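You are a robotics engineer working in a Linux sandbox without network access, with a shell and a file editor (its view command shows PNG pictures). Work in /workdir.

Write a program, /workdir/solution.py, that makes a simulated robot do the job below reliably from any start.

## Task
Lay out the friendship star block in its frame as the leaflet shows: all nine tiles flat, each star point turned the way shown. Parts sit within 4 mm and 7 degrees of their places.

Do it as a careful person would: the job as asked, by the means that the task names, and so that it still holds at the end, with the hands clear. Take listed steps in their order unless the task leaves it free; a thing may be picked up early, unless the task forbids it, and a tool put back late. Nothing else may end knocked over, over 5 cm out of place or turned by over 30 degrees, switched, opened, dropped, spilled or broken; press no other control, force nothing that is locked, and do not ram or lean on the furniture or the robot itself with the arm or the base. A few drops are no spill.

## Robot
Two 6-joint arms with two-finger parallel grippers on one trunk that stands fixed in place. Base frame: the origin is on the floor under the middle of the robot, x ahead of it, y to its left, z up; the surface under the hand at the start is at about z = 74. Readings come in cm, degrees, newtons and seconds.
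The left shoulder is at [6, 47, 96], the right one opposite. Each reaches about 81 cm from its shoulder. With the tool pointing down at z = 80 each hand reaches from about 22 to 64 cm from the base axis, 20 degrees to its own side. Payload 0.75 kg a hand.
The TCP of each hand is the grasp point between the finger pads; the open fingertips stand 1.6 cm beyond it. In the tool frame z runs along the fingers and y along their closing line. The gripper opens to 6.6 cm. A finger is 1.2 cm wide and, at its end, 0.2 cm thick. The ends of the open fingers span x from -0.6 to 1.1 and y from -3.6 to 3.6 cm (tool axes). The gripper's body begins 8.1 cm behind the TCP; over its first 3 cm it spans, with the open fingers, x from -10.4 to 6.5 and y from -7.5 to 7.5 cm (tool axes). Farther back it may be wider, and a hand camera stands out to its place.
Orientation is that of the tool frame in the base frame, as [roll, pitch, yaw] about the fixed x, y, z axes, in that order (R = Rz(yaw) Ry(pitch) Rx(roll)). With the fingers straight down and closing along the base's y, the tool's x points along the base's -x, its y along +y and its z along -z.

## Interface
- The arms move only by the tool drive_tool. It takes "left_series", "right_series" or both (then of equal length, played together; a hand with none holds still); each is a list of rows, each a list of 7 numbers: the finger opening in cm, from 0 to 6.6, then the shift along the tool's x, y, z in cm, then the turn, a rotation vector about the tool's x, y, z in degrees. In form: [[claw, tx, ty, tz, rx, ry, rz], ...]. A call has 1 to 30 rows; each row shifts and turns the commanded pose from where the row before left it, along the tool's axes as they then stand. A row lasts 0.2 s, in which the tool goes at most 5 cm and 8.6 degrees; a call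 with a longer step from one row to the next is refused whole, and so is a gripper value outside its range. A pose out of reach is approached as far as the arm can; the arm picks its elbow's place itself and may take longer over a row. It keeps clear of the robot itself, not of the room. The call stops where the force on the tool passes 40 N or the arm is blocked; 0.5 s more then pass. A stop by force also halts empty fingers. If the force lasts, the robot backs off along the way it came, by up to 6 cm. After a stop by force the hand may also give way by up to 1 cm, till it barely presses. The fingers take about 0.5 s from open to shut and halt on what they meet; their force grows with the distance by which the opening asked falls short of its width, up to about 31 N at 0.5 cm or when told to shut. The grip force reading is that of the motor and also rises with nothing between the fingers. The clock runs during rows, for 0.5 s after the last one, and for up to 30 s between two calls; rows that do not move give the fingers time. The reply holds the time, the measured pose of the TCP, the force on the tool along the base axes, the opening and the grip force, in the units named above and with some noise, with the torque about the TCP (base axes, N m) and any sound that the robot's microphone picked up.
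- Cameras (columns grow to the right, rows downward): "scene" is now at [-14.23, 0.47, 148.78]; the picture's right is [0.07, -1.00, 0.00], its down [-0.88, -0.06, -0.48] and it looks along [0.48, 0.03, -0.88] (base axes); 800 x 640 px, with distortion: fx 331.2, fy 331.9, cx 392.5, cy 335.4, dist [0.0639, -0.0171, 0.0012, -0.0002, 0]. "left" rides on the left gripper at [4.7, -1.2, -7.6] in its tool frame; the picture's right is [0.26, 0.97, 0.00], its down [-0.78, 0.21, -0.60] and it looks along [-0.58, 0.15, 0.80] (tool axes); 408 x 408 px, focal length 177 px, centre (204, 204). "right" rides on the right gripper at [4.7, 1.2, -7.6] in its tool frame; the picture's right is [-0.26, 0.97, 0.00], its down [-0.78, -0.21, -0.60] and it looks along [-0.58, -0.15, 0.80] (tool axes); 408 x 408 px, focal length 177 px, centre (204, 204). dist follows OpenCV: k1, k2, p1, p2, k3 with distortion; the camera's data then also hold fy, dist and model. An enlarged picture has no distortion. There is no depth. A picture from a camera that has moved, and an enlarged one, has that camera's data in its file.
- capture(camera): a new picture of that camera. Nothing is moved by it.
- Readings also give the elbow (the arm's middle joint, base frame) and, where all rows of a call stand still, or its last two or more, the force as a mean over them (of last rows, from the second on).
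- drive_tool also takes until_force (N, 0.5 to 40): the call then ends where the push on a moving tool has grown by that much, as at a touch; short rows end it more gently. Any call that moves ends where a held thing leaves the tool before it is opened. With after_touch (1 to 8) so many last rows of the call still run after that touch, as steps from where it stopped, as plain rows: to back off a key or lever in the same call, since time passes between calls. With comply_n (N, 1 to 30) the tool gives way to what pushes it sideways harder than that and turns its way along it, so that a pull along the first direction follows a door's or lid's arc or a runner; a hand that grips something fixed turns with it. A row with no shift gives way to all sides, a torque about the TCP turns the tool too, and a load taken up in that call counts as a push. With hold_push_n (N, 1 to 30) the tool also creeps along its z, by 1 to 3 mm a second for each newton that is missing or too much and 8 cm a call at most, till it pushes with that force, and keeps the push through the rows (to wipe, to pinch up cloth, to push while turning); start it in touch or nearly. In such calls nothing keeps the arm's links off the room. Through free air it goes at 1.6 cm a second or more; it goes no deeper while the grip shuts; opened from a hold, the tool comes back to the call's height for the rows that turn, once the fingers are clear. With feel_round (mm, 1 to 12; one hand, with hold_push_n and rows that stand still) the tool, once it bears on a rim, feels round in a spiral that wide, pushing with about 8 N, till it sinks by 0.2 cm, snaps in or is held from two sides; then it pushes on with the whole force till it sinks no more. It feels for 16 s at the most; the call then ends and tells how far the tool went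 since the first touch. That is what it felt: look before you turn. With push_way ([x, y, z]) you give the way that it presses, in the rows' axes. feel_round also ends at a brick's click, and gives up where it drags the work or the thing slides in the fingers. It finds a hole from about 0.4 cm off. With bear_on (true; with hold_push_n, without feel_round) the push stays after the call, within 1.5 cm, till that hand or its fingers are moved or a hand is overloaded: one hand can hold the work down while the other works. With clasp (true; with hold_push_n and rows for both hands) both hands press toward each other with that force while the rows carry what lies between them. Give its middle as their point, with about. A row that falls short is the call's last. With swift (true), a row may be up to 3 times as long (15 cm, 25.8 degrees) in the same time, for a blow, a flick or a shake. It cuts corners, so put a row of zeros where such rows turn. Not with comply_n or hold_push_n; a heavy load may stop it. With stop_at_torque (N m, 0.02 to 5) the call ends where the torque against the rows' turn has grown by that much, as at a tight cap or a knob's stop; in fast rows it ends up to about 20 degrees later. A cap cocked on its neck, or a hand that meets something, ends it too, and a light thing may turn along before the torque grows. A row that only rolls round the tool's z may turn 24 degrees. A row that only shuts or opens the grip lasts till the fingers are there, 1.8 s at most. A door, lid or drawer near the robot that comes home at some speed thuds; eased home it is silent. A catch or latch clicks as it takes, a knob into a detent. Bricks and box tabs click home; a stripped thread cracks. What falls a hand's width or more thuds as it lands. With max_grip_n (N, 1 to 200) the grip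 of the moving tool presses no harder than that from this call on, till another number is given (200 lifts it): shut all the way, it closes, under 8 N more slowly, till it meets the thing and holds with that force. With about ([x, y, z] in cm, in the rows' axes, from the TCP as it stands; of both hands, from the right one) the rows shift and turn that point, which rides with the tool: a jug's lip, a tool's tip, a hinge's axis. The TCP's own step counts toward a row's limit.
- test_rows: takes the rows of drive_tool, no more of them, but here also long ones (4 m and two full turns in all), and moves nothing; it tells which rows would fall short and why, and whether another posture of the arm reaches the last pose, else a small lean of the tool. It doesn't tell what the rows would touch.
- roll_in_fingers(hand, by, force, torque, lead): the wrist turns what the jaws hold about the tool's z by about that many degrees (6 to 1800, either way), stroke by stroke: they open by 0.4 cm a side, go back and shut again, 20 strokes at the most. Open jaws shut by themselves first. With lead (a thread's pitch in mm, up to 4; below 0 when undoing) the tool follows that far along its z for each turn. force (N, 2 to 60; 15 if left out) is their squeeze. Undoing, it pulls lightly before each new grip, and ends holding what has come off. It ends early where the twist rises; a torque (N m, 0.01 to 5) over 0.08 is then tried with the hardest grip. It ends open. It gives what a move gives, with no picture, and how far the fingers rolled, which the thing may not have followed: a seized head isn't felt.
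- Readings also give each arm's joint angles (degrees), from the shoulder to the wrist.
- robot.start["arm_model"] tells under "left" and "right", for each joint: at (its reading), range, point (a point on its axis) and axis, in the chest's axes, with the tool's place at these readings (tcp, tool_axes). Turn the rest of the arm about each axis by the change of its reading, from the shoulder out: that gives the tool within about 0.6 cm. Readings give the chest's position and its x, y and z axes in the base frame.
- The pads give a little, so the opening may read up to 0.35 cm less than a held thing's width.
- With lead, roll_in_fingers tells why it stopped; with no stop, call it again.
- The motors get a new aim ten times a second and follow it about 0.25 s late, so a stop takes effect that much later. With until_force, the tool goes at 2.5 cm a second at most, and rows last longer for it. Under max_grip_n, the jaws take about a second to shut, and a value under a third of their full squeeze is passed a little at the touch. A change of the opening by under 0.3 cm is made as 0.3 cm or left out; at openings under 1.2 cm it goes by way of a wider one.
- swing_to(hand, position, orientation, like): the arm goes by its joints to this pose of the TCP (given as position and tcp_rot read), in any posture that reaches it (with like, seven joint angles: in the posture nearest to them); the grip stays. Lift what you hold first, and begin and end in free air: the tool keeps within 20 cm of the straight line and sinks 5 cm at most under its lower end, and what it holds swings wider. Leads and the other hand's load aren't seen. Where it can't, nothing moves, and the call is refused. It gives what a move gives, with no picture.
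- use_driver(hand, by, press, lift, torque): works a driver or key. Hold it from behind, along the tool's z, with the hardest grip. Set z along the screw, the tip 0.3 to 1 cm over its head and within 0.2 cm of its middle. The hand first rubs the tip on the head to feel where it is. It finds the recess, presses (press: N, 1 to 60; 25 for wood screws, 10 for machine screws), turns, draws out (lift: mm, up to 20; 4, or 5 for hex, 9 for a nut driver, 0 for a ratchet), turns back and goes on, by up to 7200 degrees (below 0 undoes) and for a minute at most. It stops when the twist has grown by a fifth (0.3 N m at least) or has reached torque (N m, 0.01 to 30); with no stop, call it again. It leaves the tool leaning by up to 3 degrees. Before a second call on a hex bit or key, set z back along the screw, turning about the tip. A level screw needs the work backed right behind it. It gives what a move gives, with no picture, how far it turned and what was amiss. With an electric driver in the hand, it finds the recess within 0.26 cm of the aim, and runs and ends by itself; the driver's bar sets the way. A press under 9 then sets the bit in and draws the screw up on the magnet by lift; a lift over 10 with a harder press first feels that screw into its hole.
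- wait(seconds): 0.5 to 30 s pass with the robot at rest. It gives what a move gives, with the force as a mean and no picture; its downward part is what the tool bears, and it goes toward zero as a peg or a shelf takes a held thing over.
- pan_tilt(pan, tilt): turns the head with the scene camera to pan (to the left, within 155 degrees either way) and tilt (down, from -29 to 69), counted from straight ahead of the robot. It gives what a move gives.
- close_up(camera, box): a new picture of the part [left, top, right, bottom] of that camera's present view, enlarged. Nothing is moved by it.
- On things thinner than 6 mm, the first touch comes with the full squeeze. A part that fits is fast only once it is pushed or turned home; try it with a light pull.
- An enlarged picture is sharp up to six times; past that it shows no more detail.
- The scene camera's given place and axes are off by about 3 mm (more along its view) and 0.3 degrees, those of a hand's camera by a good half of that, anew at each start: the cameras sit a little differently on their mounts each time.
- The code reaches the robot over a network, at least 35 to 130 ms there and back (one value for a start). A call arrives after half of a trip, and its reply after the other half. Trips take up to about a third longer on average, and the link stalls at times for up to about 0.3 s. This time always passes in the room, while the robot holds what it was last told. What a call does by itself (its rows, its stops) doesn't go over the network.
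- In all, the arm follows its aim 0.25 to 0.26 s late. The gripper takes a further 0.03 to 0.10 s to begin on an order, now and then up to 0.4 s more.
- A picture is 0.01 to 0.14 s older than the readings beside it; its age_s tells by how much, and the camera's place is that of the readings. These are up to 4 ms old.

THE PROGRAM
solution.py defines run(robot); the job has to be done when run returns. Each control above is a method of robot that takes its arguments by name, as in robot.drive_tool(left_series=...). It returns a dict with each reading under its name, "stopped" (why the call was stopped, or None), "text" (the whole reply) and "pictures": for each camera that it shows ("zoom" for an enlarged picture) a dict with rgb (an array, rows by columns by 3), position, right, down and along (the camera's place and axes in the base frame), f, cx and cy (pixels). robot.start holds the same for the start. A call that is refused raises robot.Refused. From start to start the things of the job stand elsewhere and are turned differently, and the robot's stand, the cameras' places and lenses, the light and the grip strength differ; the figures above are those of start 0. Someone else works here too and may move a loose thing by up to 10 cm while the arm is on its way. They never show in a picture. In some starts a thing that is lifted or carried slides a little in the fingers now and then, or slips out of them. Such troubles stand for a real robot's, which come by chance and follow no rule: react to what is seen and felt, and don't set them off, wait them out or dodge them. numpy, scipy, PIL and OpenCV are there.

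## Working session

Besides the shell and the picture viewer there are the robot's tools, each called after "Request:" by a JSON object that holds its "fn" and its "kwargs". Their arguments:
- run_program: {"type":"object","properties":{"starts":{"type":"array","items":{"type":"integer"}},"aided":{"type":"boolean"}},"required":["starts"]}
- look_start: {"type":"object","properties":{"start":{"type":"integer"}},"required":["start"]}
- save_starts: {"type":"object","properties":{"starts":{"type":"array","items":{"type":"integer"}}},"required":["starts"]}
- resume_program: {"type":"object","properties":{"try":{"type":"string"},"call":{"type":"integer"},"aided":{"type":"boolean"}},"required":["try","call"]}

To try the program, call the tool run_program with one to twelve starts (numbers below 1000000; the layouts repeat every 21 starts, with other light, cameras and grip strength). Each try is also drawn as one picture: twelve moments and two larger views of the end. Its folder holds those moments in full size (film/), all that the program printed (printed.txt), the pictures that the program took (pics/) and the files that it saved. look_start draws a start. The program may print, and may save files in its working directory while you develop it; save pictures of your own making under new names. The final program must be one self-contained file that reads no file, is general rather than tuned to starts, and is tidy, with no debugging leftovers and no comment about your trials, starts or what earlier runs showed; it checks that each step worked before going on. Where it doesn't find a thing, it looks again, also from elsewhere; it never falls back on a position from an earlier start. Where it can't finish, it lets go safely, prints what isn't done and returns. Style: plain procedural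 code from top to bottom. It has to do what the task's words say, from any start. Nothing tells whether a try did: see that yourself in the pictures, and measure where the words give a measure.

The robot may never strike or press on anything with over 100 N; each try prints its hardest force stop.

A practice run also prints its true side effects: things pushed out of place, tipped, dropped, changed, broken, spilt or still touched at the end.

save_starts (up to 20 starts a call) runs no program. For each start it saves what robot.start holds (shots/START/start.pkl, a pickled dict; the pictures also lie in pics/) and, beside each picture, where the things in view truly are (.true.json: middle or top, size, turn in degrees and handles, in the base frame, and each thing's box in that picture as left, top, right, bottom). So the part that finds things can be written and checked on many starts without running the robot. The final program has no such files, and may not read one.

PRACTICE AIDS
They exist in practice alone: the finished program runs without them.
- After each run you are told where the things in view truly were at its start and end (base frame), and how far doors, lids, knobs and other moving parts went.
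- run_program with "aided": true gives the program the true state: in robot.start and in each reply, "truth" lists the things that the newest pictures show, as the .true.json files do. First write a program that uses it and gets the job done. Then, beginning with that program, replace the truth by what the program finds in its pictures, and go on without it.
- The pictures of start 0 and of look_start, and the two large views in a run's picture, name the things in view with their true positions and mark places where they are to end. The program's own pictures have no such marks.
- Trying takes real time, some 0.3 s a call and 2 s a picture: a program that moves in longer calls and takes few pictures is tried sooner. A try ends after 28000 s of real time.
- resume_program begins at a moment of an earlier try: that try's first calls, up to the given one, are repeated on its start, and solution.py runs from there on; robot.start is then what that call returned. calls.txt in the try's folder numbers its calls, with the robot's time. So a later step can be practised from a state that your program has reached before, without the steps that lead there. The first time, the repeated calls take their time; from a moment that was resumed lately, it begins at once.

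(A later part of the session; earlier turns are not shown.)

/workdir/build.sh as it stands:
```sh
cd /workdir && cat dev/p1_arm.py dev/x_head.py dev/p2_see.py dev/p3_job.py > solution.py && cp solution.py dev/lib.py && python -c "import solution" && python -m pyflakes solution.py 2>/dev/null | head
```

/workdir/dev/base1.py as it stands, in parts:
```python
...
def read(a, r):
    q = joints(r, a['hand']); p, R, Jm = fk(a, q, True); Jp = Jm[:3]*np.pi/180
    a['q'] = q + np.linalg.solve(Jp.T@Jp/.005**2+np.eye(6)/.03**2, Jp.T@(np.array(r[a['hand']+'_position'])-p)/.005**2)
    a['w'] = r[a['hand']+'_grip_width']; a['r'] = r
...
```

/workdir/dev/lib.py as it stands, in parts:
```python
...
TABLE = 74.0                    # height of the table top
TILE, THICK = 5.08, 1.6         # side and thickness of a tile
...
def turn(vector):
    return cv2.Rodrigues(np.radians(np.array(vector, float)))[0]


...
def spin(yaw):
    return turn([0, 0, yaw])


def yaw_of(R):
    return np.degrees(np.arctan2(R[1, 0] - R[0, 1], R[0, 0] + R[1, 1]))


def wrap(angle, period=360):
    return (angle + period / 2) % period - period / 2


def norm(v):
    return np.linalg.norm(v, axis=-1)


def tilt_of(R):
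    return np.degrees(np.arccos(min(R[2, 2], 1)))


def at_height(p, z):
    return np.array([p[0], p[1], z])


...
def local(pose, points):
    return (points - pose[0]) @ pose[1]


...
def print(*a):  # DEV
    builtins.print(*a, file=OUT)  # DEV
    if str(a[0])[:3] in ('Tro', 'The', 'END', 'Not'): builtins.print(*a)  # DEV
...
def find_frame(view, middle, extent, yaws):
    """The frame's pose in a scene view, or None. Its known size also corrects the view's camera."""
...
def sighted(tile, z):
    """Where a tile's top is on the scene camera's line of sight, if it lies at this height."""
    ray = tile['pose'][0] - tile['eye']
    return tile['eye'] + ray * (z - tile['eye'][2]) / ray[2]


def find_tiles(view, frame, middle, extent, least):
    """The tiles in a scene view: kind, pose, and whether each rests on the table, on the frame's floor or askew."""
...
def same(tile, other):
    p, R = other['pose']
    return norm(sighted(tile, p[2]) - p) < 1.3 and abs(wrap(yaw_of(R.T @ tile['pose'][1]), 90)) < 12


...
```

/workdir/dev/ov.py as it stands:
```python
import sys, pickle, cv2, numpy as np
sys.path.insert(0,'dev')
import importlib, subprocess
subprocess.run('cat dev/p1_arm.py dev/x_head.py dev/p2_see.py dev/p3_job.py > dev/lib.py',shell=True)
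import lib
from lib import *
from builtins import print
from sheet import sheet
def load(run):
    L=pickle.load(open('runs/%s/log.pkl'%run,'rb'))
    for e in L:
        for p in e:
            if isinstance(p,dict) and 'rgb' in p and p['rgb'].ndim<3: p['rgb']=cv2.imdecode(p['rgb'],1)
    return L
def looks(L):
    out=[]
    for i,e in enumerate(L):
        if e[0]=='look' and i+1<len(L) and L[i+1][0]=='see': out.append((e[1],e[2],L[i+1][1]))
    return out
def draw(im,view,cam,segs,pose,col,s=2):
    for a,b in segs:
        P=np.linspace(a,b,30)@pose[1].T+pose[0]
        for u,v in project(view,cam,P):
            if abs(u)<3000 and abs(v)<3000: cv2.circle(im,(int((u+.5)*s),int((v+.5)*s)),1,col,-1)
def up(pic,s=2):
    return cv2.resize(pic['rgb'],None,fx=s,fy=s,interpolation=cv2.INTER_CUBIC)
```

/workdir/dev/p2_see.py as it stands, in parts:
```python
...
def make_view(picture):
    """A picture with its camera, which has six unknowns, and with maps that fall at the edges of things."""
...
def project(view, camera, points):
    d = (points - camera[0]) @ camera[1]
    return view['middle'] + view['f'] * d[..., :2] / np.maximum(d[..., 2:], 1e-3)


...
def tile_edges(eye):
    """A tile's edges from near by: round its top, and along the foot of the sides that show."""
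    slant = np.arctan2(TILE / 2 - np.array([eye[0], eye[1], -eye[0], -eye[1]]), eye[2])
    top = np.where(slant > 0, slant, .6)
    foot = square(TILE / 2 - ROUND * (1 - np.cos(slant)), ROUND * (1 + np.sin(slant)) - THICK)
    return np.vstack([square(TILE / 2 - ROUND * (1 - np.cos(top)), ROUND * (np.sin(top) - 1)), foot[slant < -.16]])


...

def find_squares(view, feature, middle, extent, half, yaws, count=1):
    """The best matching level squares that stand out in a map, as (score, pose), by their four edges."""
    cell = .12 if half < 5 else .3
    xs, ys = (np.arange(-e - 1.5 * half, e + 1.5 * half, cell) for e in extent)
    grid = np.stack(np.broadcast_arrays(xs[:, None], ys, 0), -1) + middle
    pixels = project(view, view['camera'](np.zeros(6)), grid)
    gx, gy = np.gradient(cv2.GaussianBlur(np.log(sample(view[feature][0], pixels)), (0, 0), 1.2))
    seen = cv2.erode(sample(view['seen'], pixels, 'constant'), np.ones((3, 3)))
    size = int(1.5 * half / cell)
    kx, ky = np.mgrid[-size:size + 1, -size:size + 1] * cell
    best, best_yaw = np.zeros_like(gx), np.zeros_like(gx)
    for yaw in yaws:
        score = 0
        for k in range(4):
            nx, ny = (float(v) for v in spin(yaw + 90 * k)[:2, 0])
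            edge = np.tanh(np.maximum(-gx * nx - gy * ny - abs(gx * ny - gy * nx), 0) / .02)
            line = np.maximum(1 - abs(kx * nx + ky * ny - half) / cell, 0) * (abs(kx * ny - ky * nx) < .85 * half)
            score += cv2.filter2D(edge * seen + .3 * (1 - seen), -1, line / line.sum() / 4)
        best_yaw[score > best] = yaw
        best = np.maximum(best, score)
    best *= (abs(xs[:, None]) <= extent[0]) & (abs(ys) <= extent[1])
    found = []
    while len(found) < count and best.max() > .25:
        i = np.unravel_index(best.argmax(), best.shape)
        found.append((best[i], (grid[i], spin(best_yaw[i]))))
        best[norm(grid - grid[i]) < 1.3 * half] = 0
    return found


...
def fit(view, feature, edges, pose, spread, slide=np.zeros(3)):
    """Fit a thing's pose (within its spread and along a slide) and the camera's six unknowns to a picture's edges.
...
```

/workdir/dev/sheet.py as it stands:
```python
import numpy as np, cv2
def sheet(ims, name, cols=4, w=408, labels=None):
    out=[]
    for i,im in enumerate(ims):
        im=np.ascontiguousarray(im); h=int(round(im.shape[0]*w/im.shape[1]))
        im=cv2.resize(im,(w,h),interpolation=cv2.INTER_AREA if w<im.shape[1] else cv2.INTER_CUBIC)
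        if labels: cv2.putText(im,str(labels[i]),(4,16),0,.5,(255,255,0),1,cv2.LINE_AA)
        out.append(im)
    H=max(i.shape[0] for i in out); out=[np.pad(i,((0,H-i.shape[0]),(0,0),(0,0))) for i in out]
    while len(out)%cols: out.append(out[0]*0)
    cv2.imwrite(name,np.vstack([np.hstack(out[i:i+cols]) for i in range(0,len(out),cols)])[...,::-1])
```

```bash
cd /workdir && sh build.sh && python - <<'EOF'
import re
s=open('dev/p2_see.py').read()
s=s.replace('''def find_squares(view, feature, middle, extent, half, yaws, count=1):
    """The best matching level squares that stand out in a map, as (score, pose), by their four edges."""''','''def find_squares(view, feature, middle, extent, half, yaws, count=1, lean=np.eye(3)):
    """The best matching squares of a plane that stand out in a map, as (score, pose), by their four edges."""''')
s=s.replace("grid = np.stack(np.broadcast_arrays(xs[:, None], ys, 0), -1) + middle","grid = np.stack(np.broadcast_arrays(xs[:, None], ys, 0), -1) @ lean.T + middle")
s=s.replace("found.append((best[i], (grid[i], spin(best_yaw[i]))))","found.append((best[i], (grid[i], lean @ spin(best_yaw[i]))))")
open('dev/p2_see.py','w').write(s)
EOF
cat > dev/t31.py <<'EOF'
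from ov import *
import glob
cases=[]
for d in sorted(glob.glob('runs/017_start*')):
    L=load(d[5:])
    for e in L:
        if e[0]=='case':
            Z,tr,p,shift,frame,known,kind=e[1:]
            for z in Z:
                if z['rgb'].ndim<3: z['rgb']=cv2.imdecode(z['rgb'],1)
            t=min([x for x in tr if 'tile' in x['name']],key=lambda x:norm(np.array(x['centre'])-at_height(p,79)))
            cases.append(dict(run=d[9:],Z=Z,truth=t,p=p,shift=shift,frame=frame,known=known,kind=kind))
print(len(cases),[c['truth']['tilt'] for c in cases])
pickle.dump(cases,open('dev/lean.pkl','wb'))
EOF
python dev/t31.py
cat > dev/t32.py <<'EOF'
from ov import *
from multiprocessing import Pool
import time
cases=pickle.load(open('dev/lean.pkl','rb'))
LEANS=[turn([x,y,0]) for x in range(-30,31,10) for y in range(-30,31,10) if np.hypot(x,y)<33]
def like(pose,eye,other):
    return same(dict(pose=pose,eye=eye),other)
def one(c):
    t0=time.time()
    v=make_view(dict(c['Z'][2],position=c['Z'][2]['position']+c['shift']))
    eye=v['camera'](np.zeros(6))[0]
    mid=at_height(c['p'],76.7)+[1.5,-1.5,0]
    F=[f for lean in LEANS for f in find_squares(v,'lit',mid,(6,6),TILE/2-.1,range(-45,45,5),2,lean)]
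    F=sorted([f for f in F if not any(like(f[1],eye,u) for u in c['known'])],key=lambda f:-f[0])[:8]
    R=[]
    for s,pose in F:
        pose,_,_,sh=fit(v,'shaded',tile_edges,pose,[.2,.2,.01,4,4,3],.01*(pose[0]-eye))
        R.append((np.sort(sh)[-6:].sum()/max(5,len(sh)),s,pose,sh))
    best=max(R,key=lambda r:r[0]+r[1])
    pose=best[2]
    im=c['Z'][2]['rgb'].copy(); cam=v['camera'](np.zeros(6))
    draw(im,v,cam,tile_edges(local(pose,eye)),pose,(255,0,0),1)
    u=project(v,cam,c['p']).astype(int)
    im=im[max(u[1]-130,0):u[1]+130,max(u[0]-130,0):u[0]+130]
    tr=c['truth']
    top=sighted(dict(pose=pose,eye=eye),tr['centre'][2]+.8*pose[1][2,2])
    ctr=top-.8*pose[1][:,2]-c['shift']
    return im,'%s t%d/%.0f'%(c['run'],tr['tilt'],tilt_of(pose[1])),'%s tilt %d/%.1f yaw %.1f d %s sc %.2f %.2f %s z %.2f  %.1fs'%(c['run'],tr['tilt'],tilt_of(pose[1]),wrap(yaw_of(pose[1])-tr['yaw'],90),(ctr-tr['centre'])[:2],best[1],best[0],best[3],pose[0][2]-top[2],time.time()-t0)
with Pool(2) as p: R=p.map(one,cases)
for r in R: print(r[2])
sheet([r[0] for r in R],'/tmp/a.png',8,200,[r[1] for r in R])
EOF
OMP_NUM_THREADS=1 python dev/t32.py
```

```text
44 [21, 24, 20, 16, 30, 22, 0, 20, 31, 26, 23, 23, 0, 25, 26, 0, 25, 27, 26, 0, 0, 26, 21, 31, 20, 38, 19, 25, 19, 22, 18, 22, 26, 0, 22, 20, 18, 29, 21, 23, 17, 20, 26, 26]
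start0 tilt 21/20.6 yaw 0.1 d [-1.01 -0.52] sc 0.96 0.80 [1. 1. 1. 1.] z -0.77  4.7s
start0 tilt 24/23.4 yaw -1.5 d [-1.28 -0.35] sc 0.97 0.85 [0.94 0.94 0.94 1.   0.83 0.44] z 1.03  4.6s
start0 tilt 20/21.0 yaw 2.0 d [-1.12 -0.95] sc 0.98 0.88 [0.78 0.83 1.   1.   0.78] z -0.75  4.6s
start0 tilt 16/14.2 yaw -0.2 d [-1.34 -0.59] sc 1.00 0.75 [1.   1.   1.   0.94 0.56 0.  ] z 0.07  4.6s
start10 tilt 30/32.5 yaw -2.4 d [-0.42 -0.96] sc 0.81 0.73 [1.   1.   1.   1.   0.39 0.  ] z -1.50  4.4s
start10 tilt 22/20.1 yaw -2.0 d [-0.31 -0.5 ] sc 0.97 0.89 [0.94 1.   0.94 1.   0.83 0.61] z -0.62  4.1s
start10 tilt 0/0.7 yaw -0.1 d [-0.43 -0.71] sc 1.00 0.99 [0.94 1.   1.   1.   1.   1.  ] z 0.78  4.7s
start10 tilt 20/20.2 yaw 0.6 d [-0.33 -0.56] sc 1.00 1.00 [1. 1. 1. 1. 1.] z -0.69  4.6s
start11 tilt 31/29.5 yaw 0.2 d [-0.01 -0.2 ] sc 0.98 0.96 [1.   1.   1.   0.78 1.  ] z -1.20  4.6s
start11 tilt 26/26.3 yaw -0.2 d [-0.06 -0.12] sc 1.00 0.70 [0.89 0.78 0.78 0.94 0.11] z -0.05  4.4s
start11 tilt 23/22.9 yaw 3.3 d [-0.1  -0.41] sc 1.00 0.94 [1.   0.78 1.   0.94 1.  ] z -0.59  4.5s
start11 tilt 23/21.7 yaw -1.0 d [-0.2  -0.41] sc 1.00 0.56 [0.61 1.   0.5  1.   0.22 0.  ] z -0.70  4.5s
start11 tilt 0/0.2 yaw -0.3 d [-0.09 -0.24] sc 1.00 1.00 [1. 1. 1. 1. 1. 1.] z 0.86  4.2s
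start13 tilt 25/21.2 yaw 2.8 d [-0.34  0.43] sc 0.93 0.71 [0.83 1.   0.   0.83 0.61 1.  ] z 0.83  4.2s
start13 tilt 26/16.9 yaw 0.6 d [-0.64  0.91] sc 0.98 0.68 [0.61 1.   0.5  1.   0.28] z -0.40  4.1s
start13 tilt 0/1.3 yaw 0.4 d [-0.06  0.44] sc 1.00 0.98 [1.   1.   1.   1.   0.89] z 0.18  4.3s
start14 tilt 25/25.2 yaw 3.2 d [-0.67  0.21] sc 0.99 0.98 [1.   0.94 0.94 1.   1.   1.  ] z -1.42  4.1s
start14 tilt 27/25.1 yaw 1.3 d [-0.51 -0.29] sc 0.97 0.81 [1.   0.56 1.   0.5  1.  ] z -0.81  4.1s
start14 tilt 26/24.5 yaw 2.9 d [-0.57  0.06] sc 1.00 0.82 [1.   1.   1.   1.   0.11] z -0.66  4.3s
start14 tilt 0/2.2 yaw 0.3 d [-0.78 -0.11] sc 1.00 0.99 [1.   1.   0.94 1.   1.  ] z -0.30  4.3s
start18 tilt 0/1.3 yaw -0.2 d [0.48 0.17] sc 0.99 0.87 [0.83 1.   1.   0.89 0.56 0.94] z 0.04  4.3s
start18 tilt 26/26.9 yaw -3.2 d [ 0.67 -0.04] sc 0.97 0.84 [1.   0.83 1.   0.83 1.   0.39] z -1.13  4.2s
start18 tilt 21/22.4 yaw 0.4 d [0.63 0.18] sc 1.00 1.00 [1. 1. 1. 1. 1. 1.] z -0.34  4.1s
start18 tilt 31/31.2 yaw -0.1 d [0.59 0.22] sc 0.98 0.74 [1.   1.   1.   1.   0.17 0.28] z 0.67  4.2s
start2 tilt 20/19.5 yaw -1.5 d [ 0.   -0.23] sc 0.92 0.78 [1.   1.   1.   1.   0.44 0.22] z 0.61  4.1s
start2 tilt 38/40.4 yaw -0.3 d [0.05 0.22] sc 0.69 0.75 [0.56 0.94 0.61 1.   1.   0.39] z 0.62  4.2s
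start2 tilt 19/20.1 yaw 1.3 d [ 0.14 -0.19] sc 1.00 1.00 [1. 1. 1. 1. 1.] z -0.49  4.2s
start3 tilt 25/24.3 yaw 0.7 d [0.09 0.29] sc 0.95 0.96 [1.   0.83 1.   0.94 1.   1.  ] z -0.41  4.3s
start3 tilt 19/19.8 yaw -1.2 d [0.07 0.07] sc 0.99 0.87 [1.   0.78 1.   0.67 1.   0.78] z -0.65  4.4s
start3 tilt 22/21.0 yaw 0.5 d [-0.04  0.33] sc 1.00 0.79 [1.   1.   1.   0.94 0.  ] z 0.33  4.5s
start3 tilt 18/19.5 yaw -1.0 d [0.11 0.23] sc 1.00 1.00 [1. 1. 1. 1. 1.] z -0.11  4.2s
start4 tilt 22/22.1 yaw 2.9 d [0.21 0.44] sc 1.00 0.89 [1.   1.   1.   1.   0.94 0.39] z -0.83  4.3s
start4 tilt 26/23.4 yaw 1.0 d [-0.11  0.3 ] sc 1.00 0.71 [0.56 1.   0.39 1.   0.39 0.94] z -1.30  4.2s
start4 tilt 0/1.9 yaw 0.0 d [-0.21  0.23] sc 0.97 0.92 [0.94 1.   1.   1.   0.67] z -0.50  4.2s
start4 tilt 22/20.1 yaw -1.5 d [0.07 0.59] sc 0.99 0.90 [1.   1.   1.   0.94 0.56] z 0.21  4.3s
start5 tilt 20/34.1 yaw 4.9 d [-0.86 -0.29] sc 0.99 0.82 [1.   0.83 1.   0.89 0.39] z -0.25  4.3s
start5 tilt 18/18.7 yaw -0.8 d [-0.63  0.18] sc 1.00 0.67 [0.94 1.   1.   1.   0.06 0.  ] z -0.37  4.5s
start5 tilt 29/30.8 yaw -7.2 d [-0.86 -0.13] sc 0.97 0.78 [1.   0.94 1.   0.94] z -0.61  4.3s
start5 tilt 21/19.6 yaw 0.8 d [-0.72  0.13] sc 1.00 0.81 [1.   1.   0.   1.   0.89 1.  ] z 0.17  4.6s
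start8 tilt 23/21.9 yaw 3.6 d [ 0.64 -0.35] sc 0.93 0.64 [1.   1.   0.44 0.72 0.06] z -0.02  4.3s
start8 tilt 17/15.6 yaw 1.3 d [ 0.52 -0.59] sc 0.98 0.80 [1.   0.94 1.   1.   0.33 0.5 ] z 0.58  4.4s
start8 tilt 20/17.7 yaw -0.2 d [ 0.65 -0.53] sc 1.00 0.72 [0.39 1.   0.56 1.   0.39 1.  ] z -0.75  4.5s
start9 tilt 26/27.1 yaw 0.4 d [-0.05  1.14] sc 0.75 0.90 [1.   0.83 1.   1.   0.83 0.72] z 1.21  4.3s
start9 tilt 26/24.2 yaw -2.7 d [0.31 0.57] sc 0.98 0.86 [1.   0.83 0.61 1.   0.83] z -0.71  4.3s
```

View /tmp/a.png

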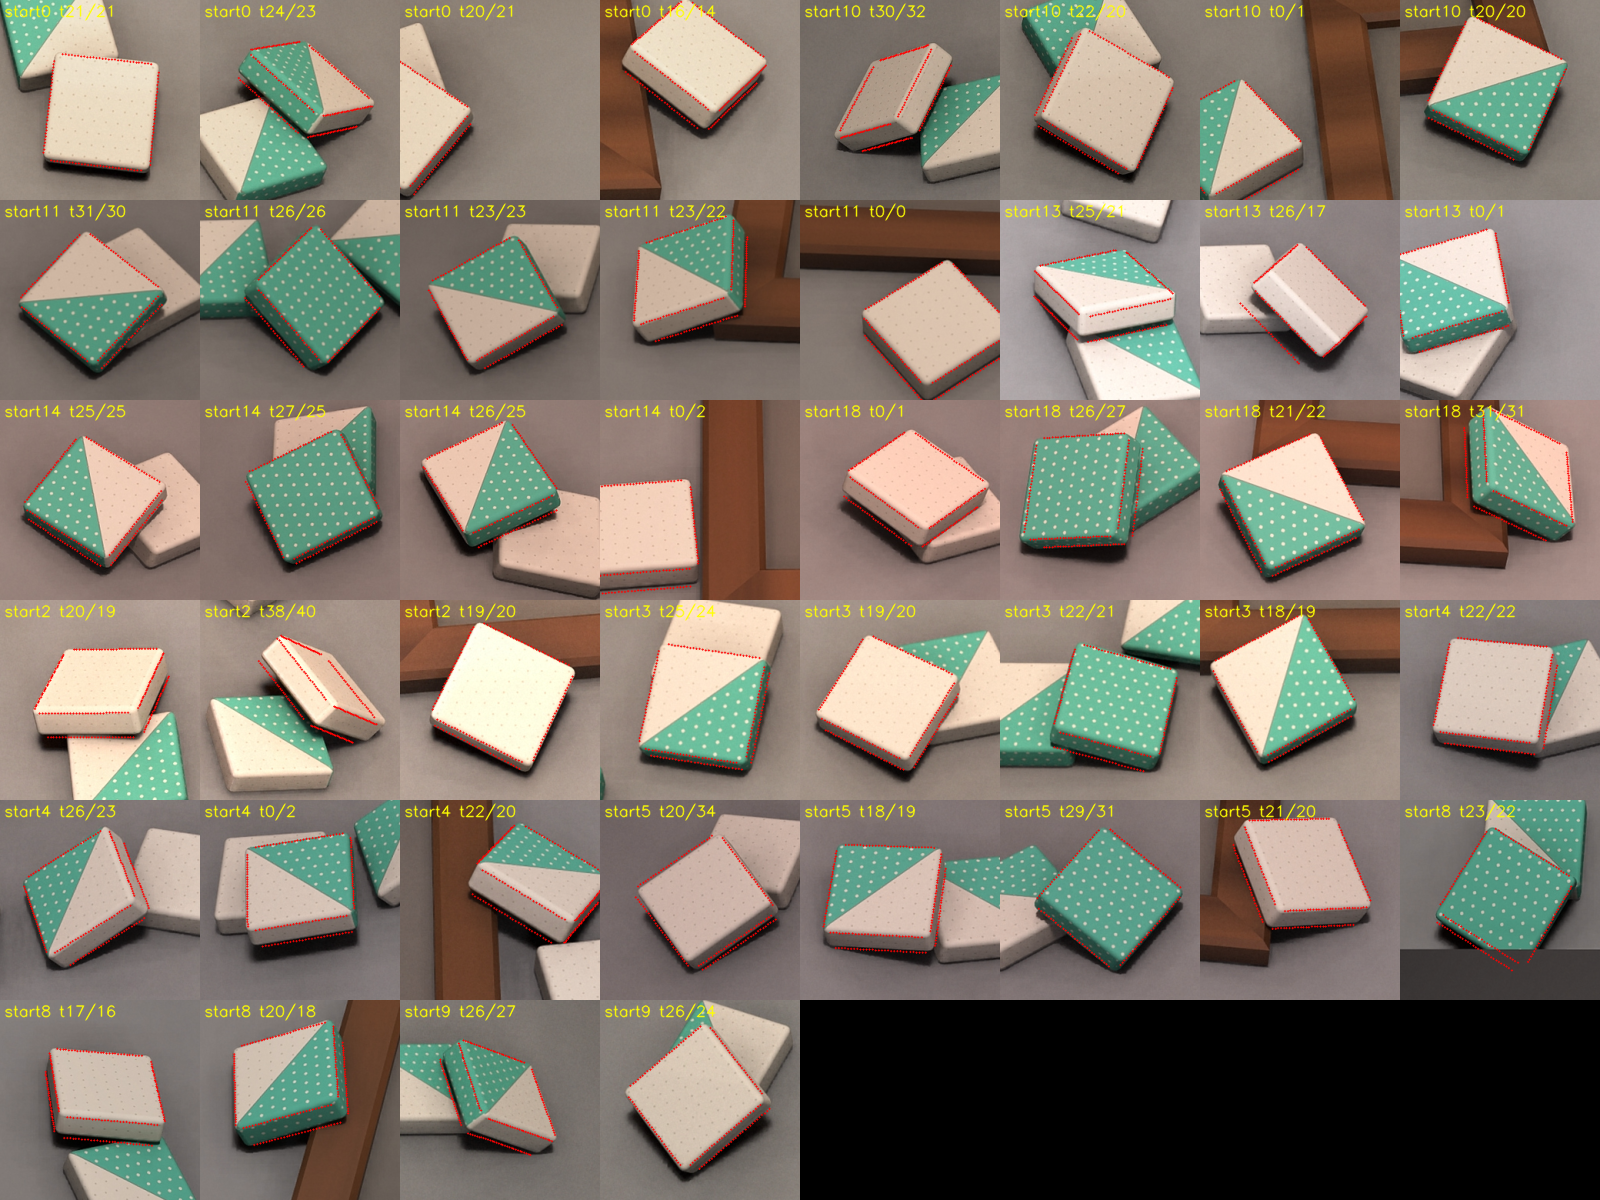

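```bash
cd /workdir && cat > dev/t33.py <<'EOF'
from ov import *
from multiprocessing import Pool
cases=pickle.load(open('dev/lean.pkl','rb'))
def one(c):
    w=make_view(dict(c['Z'][0],position=c['Z'][0]['position']+c['shift']))
    fr=find_frame(w,(50,0),(24,36),np.arange(-45,45,3))
    T=find_tiles(w,c['frame'],np.array([50,0,TABLE+THICK]),(28,58),.45)
    tr=np.array(c['truth']['centre'])
    out=[]
    for t in T:
        d=norm((t['pose'][0]-tr)[:2])
        k=min([norm((t['pose'][0]-u['pose'][0])[:2]) for u in c['known']])
        out.append((d,k,t['score'],t['rest'],t['dbg'][2],t['pose'][0],t['light']))
    return out,c['truth']['tilt']
with Pool(2) as p: R=p.map(one,cases)
print('stray:',' '.join(min([(o[0],'%.1f/%.2f%s%d(%d)'%(o[0],o[2],o[3][0],o[4],tl)) for o in out])[1] for out,tl in R))
print('phantom:',' '.join('%.2f%s@%.0f'%(o[2],o[3][0],o[5][0]) for out,tl in R for o in out if o[0]>4 and o[1]>4))
def two(run):
    L=load(run); Z=[e[1] for e in L if e[0]=='zoom'][1:]
    out=[]
    for k in (0,3,6):
        w=make_view(Z[2*k]); fr=find_frame(w,(50,0),(24,36),np.arange(-45,45,3))
        T=find_tiles(w,fr,np.array([50,0,TABLE+THICK]),(28,58),.5)
        out+=[(t['score'],t['dbg'][2]) for t in T[:9] if t['rest']=='table']
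    o=np.array(out)
    return '%s min %s tiltmax %s'%(run,np.sort(o[:,0])[:3],np.sort(o[:,1])[-3:])
with Pool(2) as p:
    for r in p.map(two,['013_start%d'%s for s in (1,2,3,4,5,6,7,8,9,15,16,17)]+['015_start%d'%s for s in (10,11,12,13)]): print(r)
EOF
OMP_NUM_THREADS=1 python dev/t33.py
```

```text
stray: 1.7/0.81a15(21) 1.2/0.74a9(24) 1.6/0.72a15(20) 1.8/0.93a9(16) 5.0/0.86t0(30) 0.7/0.85a13(22) 0.6/1.00t0(0) 1.2/0.76a16(20) 0.6/0.76a20(31) 0.7/0.86a18(26) 0.2/0.76a20(23) 0.7/0.91a11(23) 0.2/1.00t2(0) 0.2/0.84t7(25) 0.1/0.82a13(26) 2.0/1.00t2(0) 0.4/0.76a23(25) 0.3/0.76a18(27) 0.2/0.77a22(26) 0.3/1.00t0(0) 2.1/0.98t2(0) 1.4/0.72a21(26) 0.6/0.77a18(21) 1.6/0.81a9(31) 0.2/0.82a18(20) 3.9/0.87t0(38) 1.4/0.90a14(19) 1.0/0.76a19(25) 0.2/0.76a16(19) 0.9/0.94a15(22) 1.2/0.92a15(18) 0.6/0.85a15(22) 0.8/0.82a21(26) 0.6/0.87a8(0) 0.6/0.97a8(22) 0.9/0.74a17(20) 0.2/0.92a15(18) 0.2/0.74a17(29) 0.2/0.91a9(21) 0.4/0.88a9(23) 0.2/0.88a15(17) 0.7/0.95a11(20) 0.6/0.63a10(26) 0.6/0.80a17(26)
phantom: 0.67a@78 0.66t@73 0.67a@78 0.66t@73 0.67a@79 0.65t@74 0.67a@79 0.65t@74 0.69a@78 0.67a@76 0.59t@72 0.69a@78 0.67a@76 0.60t@72 0.69a@78 0.66a@76 0.60t@72 0.69a@78 0.67a@76 0.59t@72 0.70a@75 0.64a@77 0.70a@75 0.64a@77 0.61t@77 0.70a@75 0.63a@77 0.61t@77 0.70a@75 0.63a@77 0.61t@77 0.69a@75 0.63a@77 0.60t@77 0.67a@77 0.66t@74 0.67a@77 0.66t@74 0.67a@77 0.65t@74 0.68t@70 0.66a@78 0.67t@70 0.67a@78 0.68t@70 0.66a@78 0.65a@79 0.67a@78 0.67t@70 0.66a@79 0.61t@75 0.54a@78 0.66a@79 0.60t@75 0.57a@78 0.67a@79 0.61t@75 0.66a@79 0.61t@75 0.63a@78 0.61t@74 0.61a@79 0.61t@74 0.53t@74 0.64a@78 0.60a@80 0.56t@75 0.59a@80 0.57t@75 0.57t@75 0.56a@80 0.58a@80 0.57t@75 0.69a@79 0.65t@73 0.68a@79 0.67t@73 0.69a@79 0.66t@73 0.57a@78 1.00t@50 0.69a@78 0.66t@73 0.57a@78 0.63a@78 0.62t@73 0.63t@73 0.63a@78 0.63a@78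 0.62t@74 0.63t@74 0.62a@78 0.70t@73 0.68a@79 0.70t@73 0.69a@78 0.70t@72 0.69a@78 0.63a@79 0.59t@75 0.63t@74 0.62a@79 0.56a@78
013_start1 min [0.99 0.99 0.99] tiltmax [2.09 2.16 2.47]
013_start2 min [1. 1. 1.] tiltmax [2.15 2.18 2.19]
013_start3 min [1. 1. 1.] tiltmax [1.49 1.51 1.66]
013_start4 min [1. 1. 1.] tiltmax [1.3  2.11 2.16]
013_start5 min [1. 1. 1.] tiltmax [1.21 1.29 1.3 ]
013_start6 min [1. 1. 1.] tiltmax [1.37 1.4  1.6 ]
013_start7 min [1. 1. 1.] tiltmax [1.46 1.47 1.47]
013_start8 min [1. 1. 1.] tiltmax [1.97 1.99 2.  ]
013_start9 min [0.99 0.99 0.99] tiltmax [1.58 1.59 1.62]
013_start15 min [1. 1. 1.] tiltmax [1.68 1.72 1.75]
013_start16 min [1. 1. 1.] tiltmax [1.56 1.57 1.61]
013_start17 min [1. 1. 1.] tiltmax [1.35 1.44 1.47]
015_start10 min [1. 1. 1.] tiltmax [1.1  1.12 1.13]
015_start11 min [1. 1. 1.] tiltmax [2.05 2.1  2.32]
015_start12 min [0.98 1.   1.  ] tiltmax [1.56 1.57 2.24]
015_start13 min [0.99 1.   1.  ] tiltmax [1.94 1.99 1.99]
```

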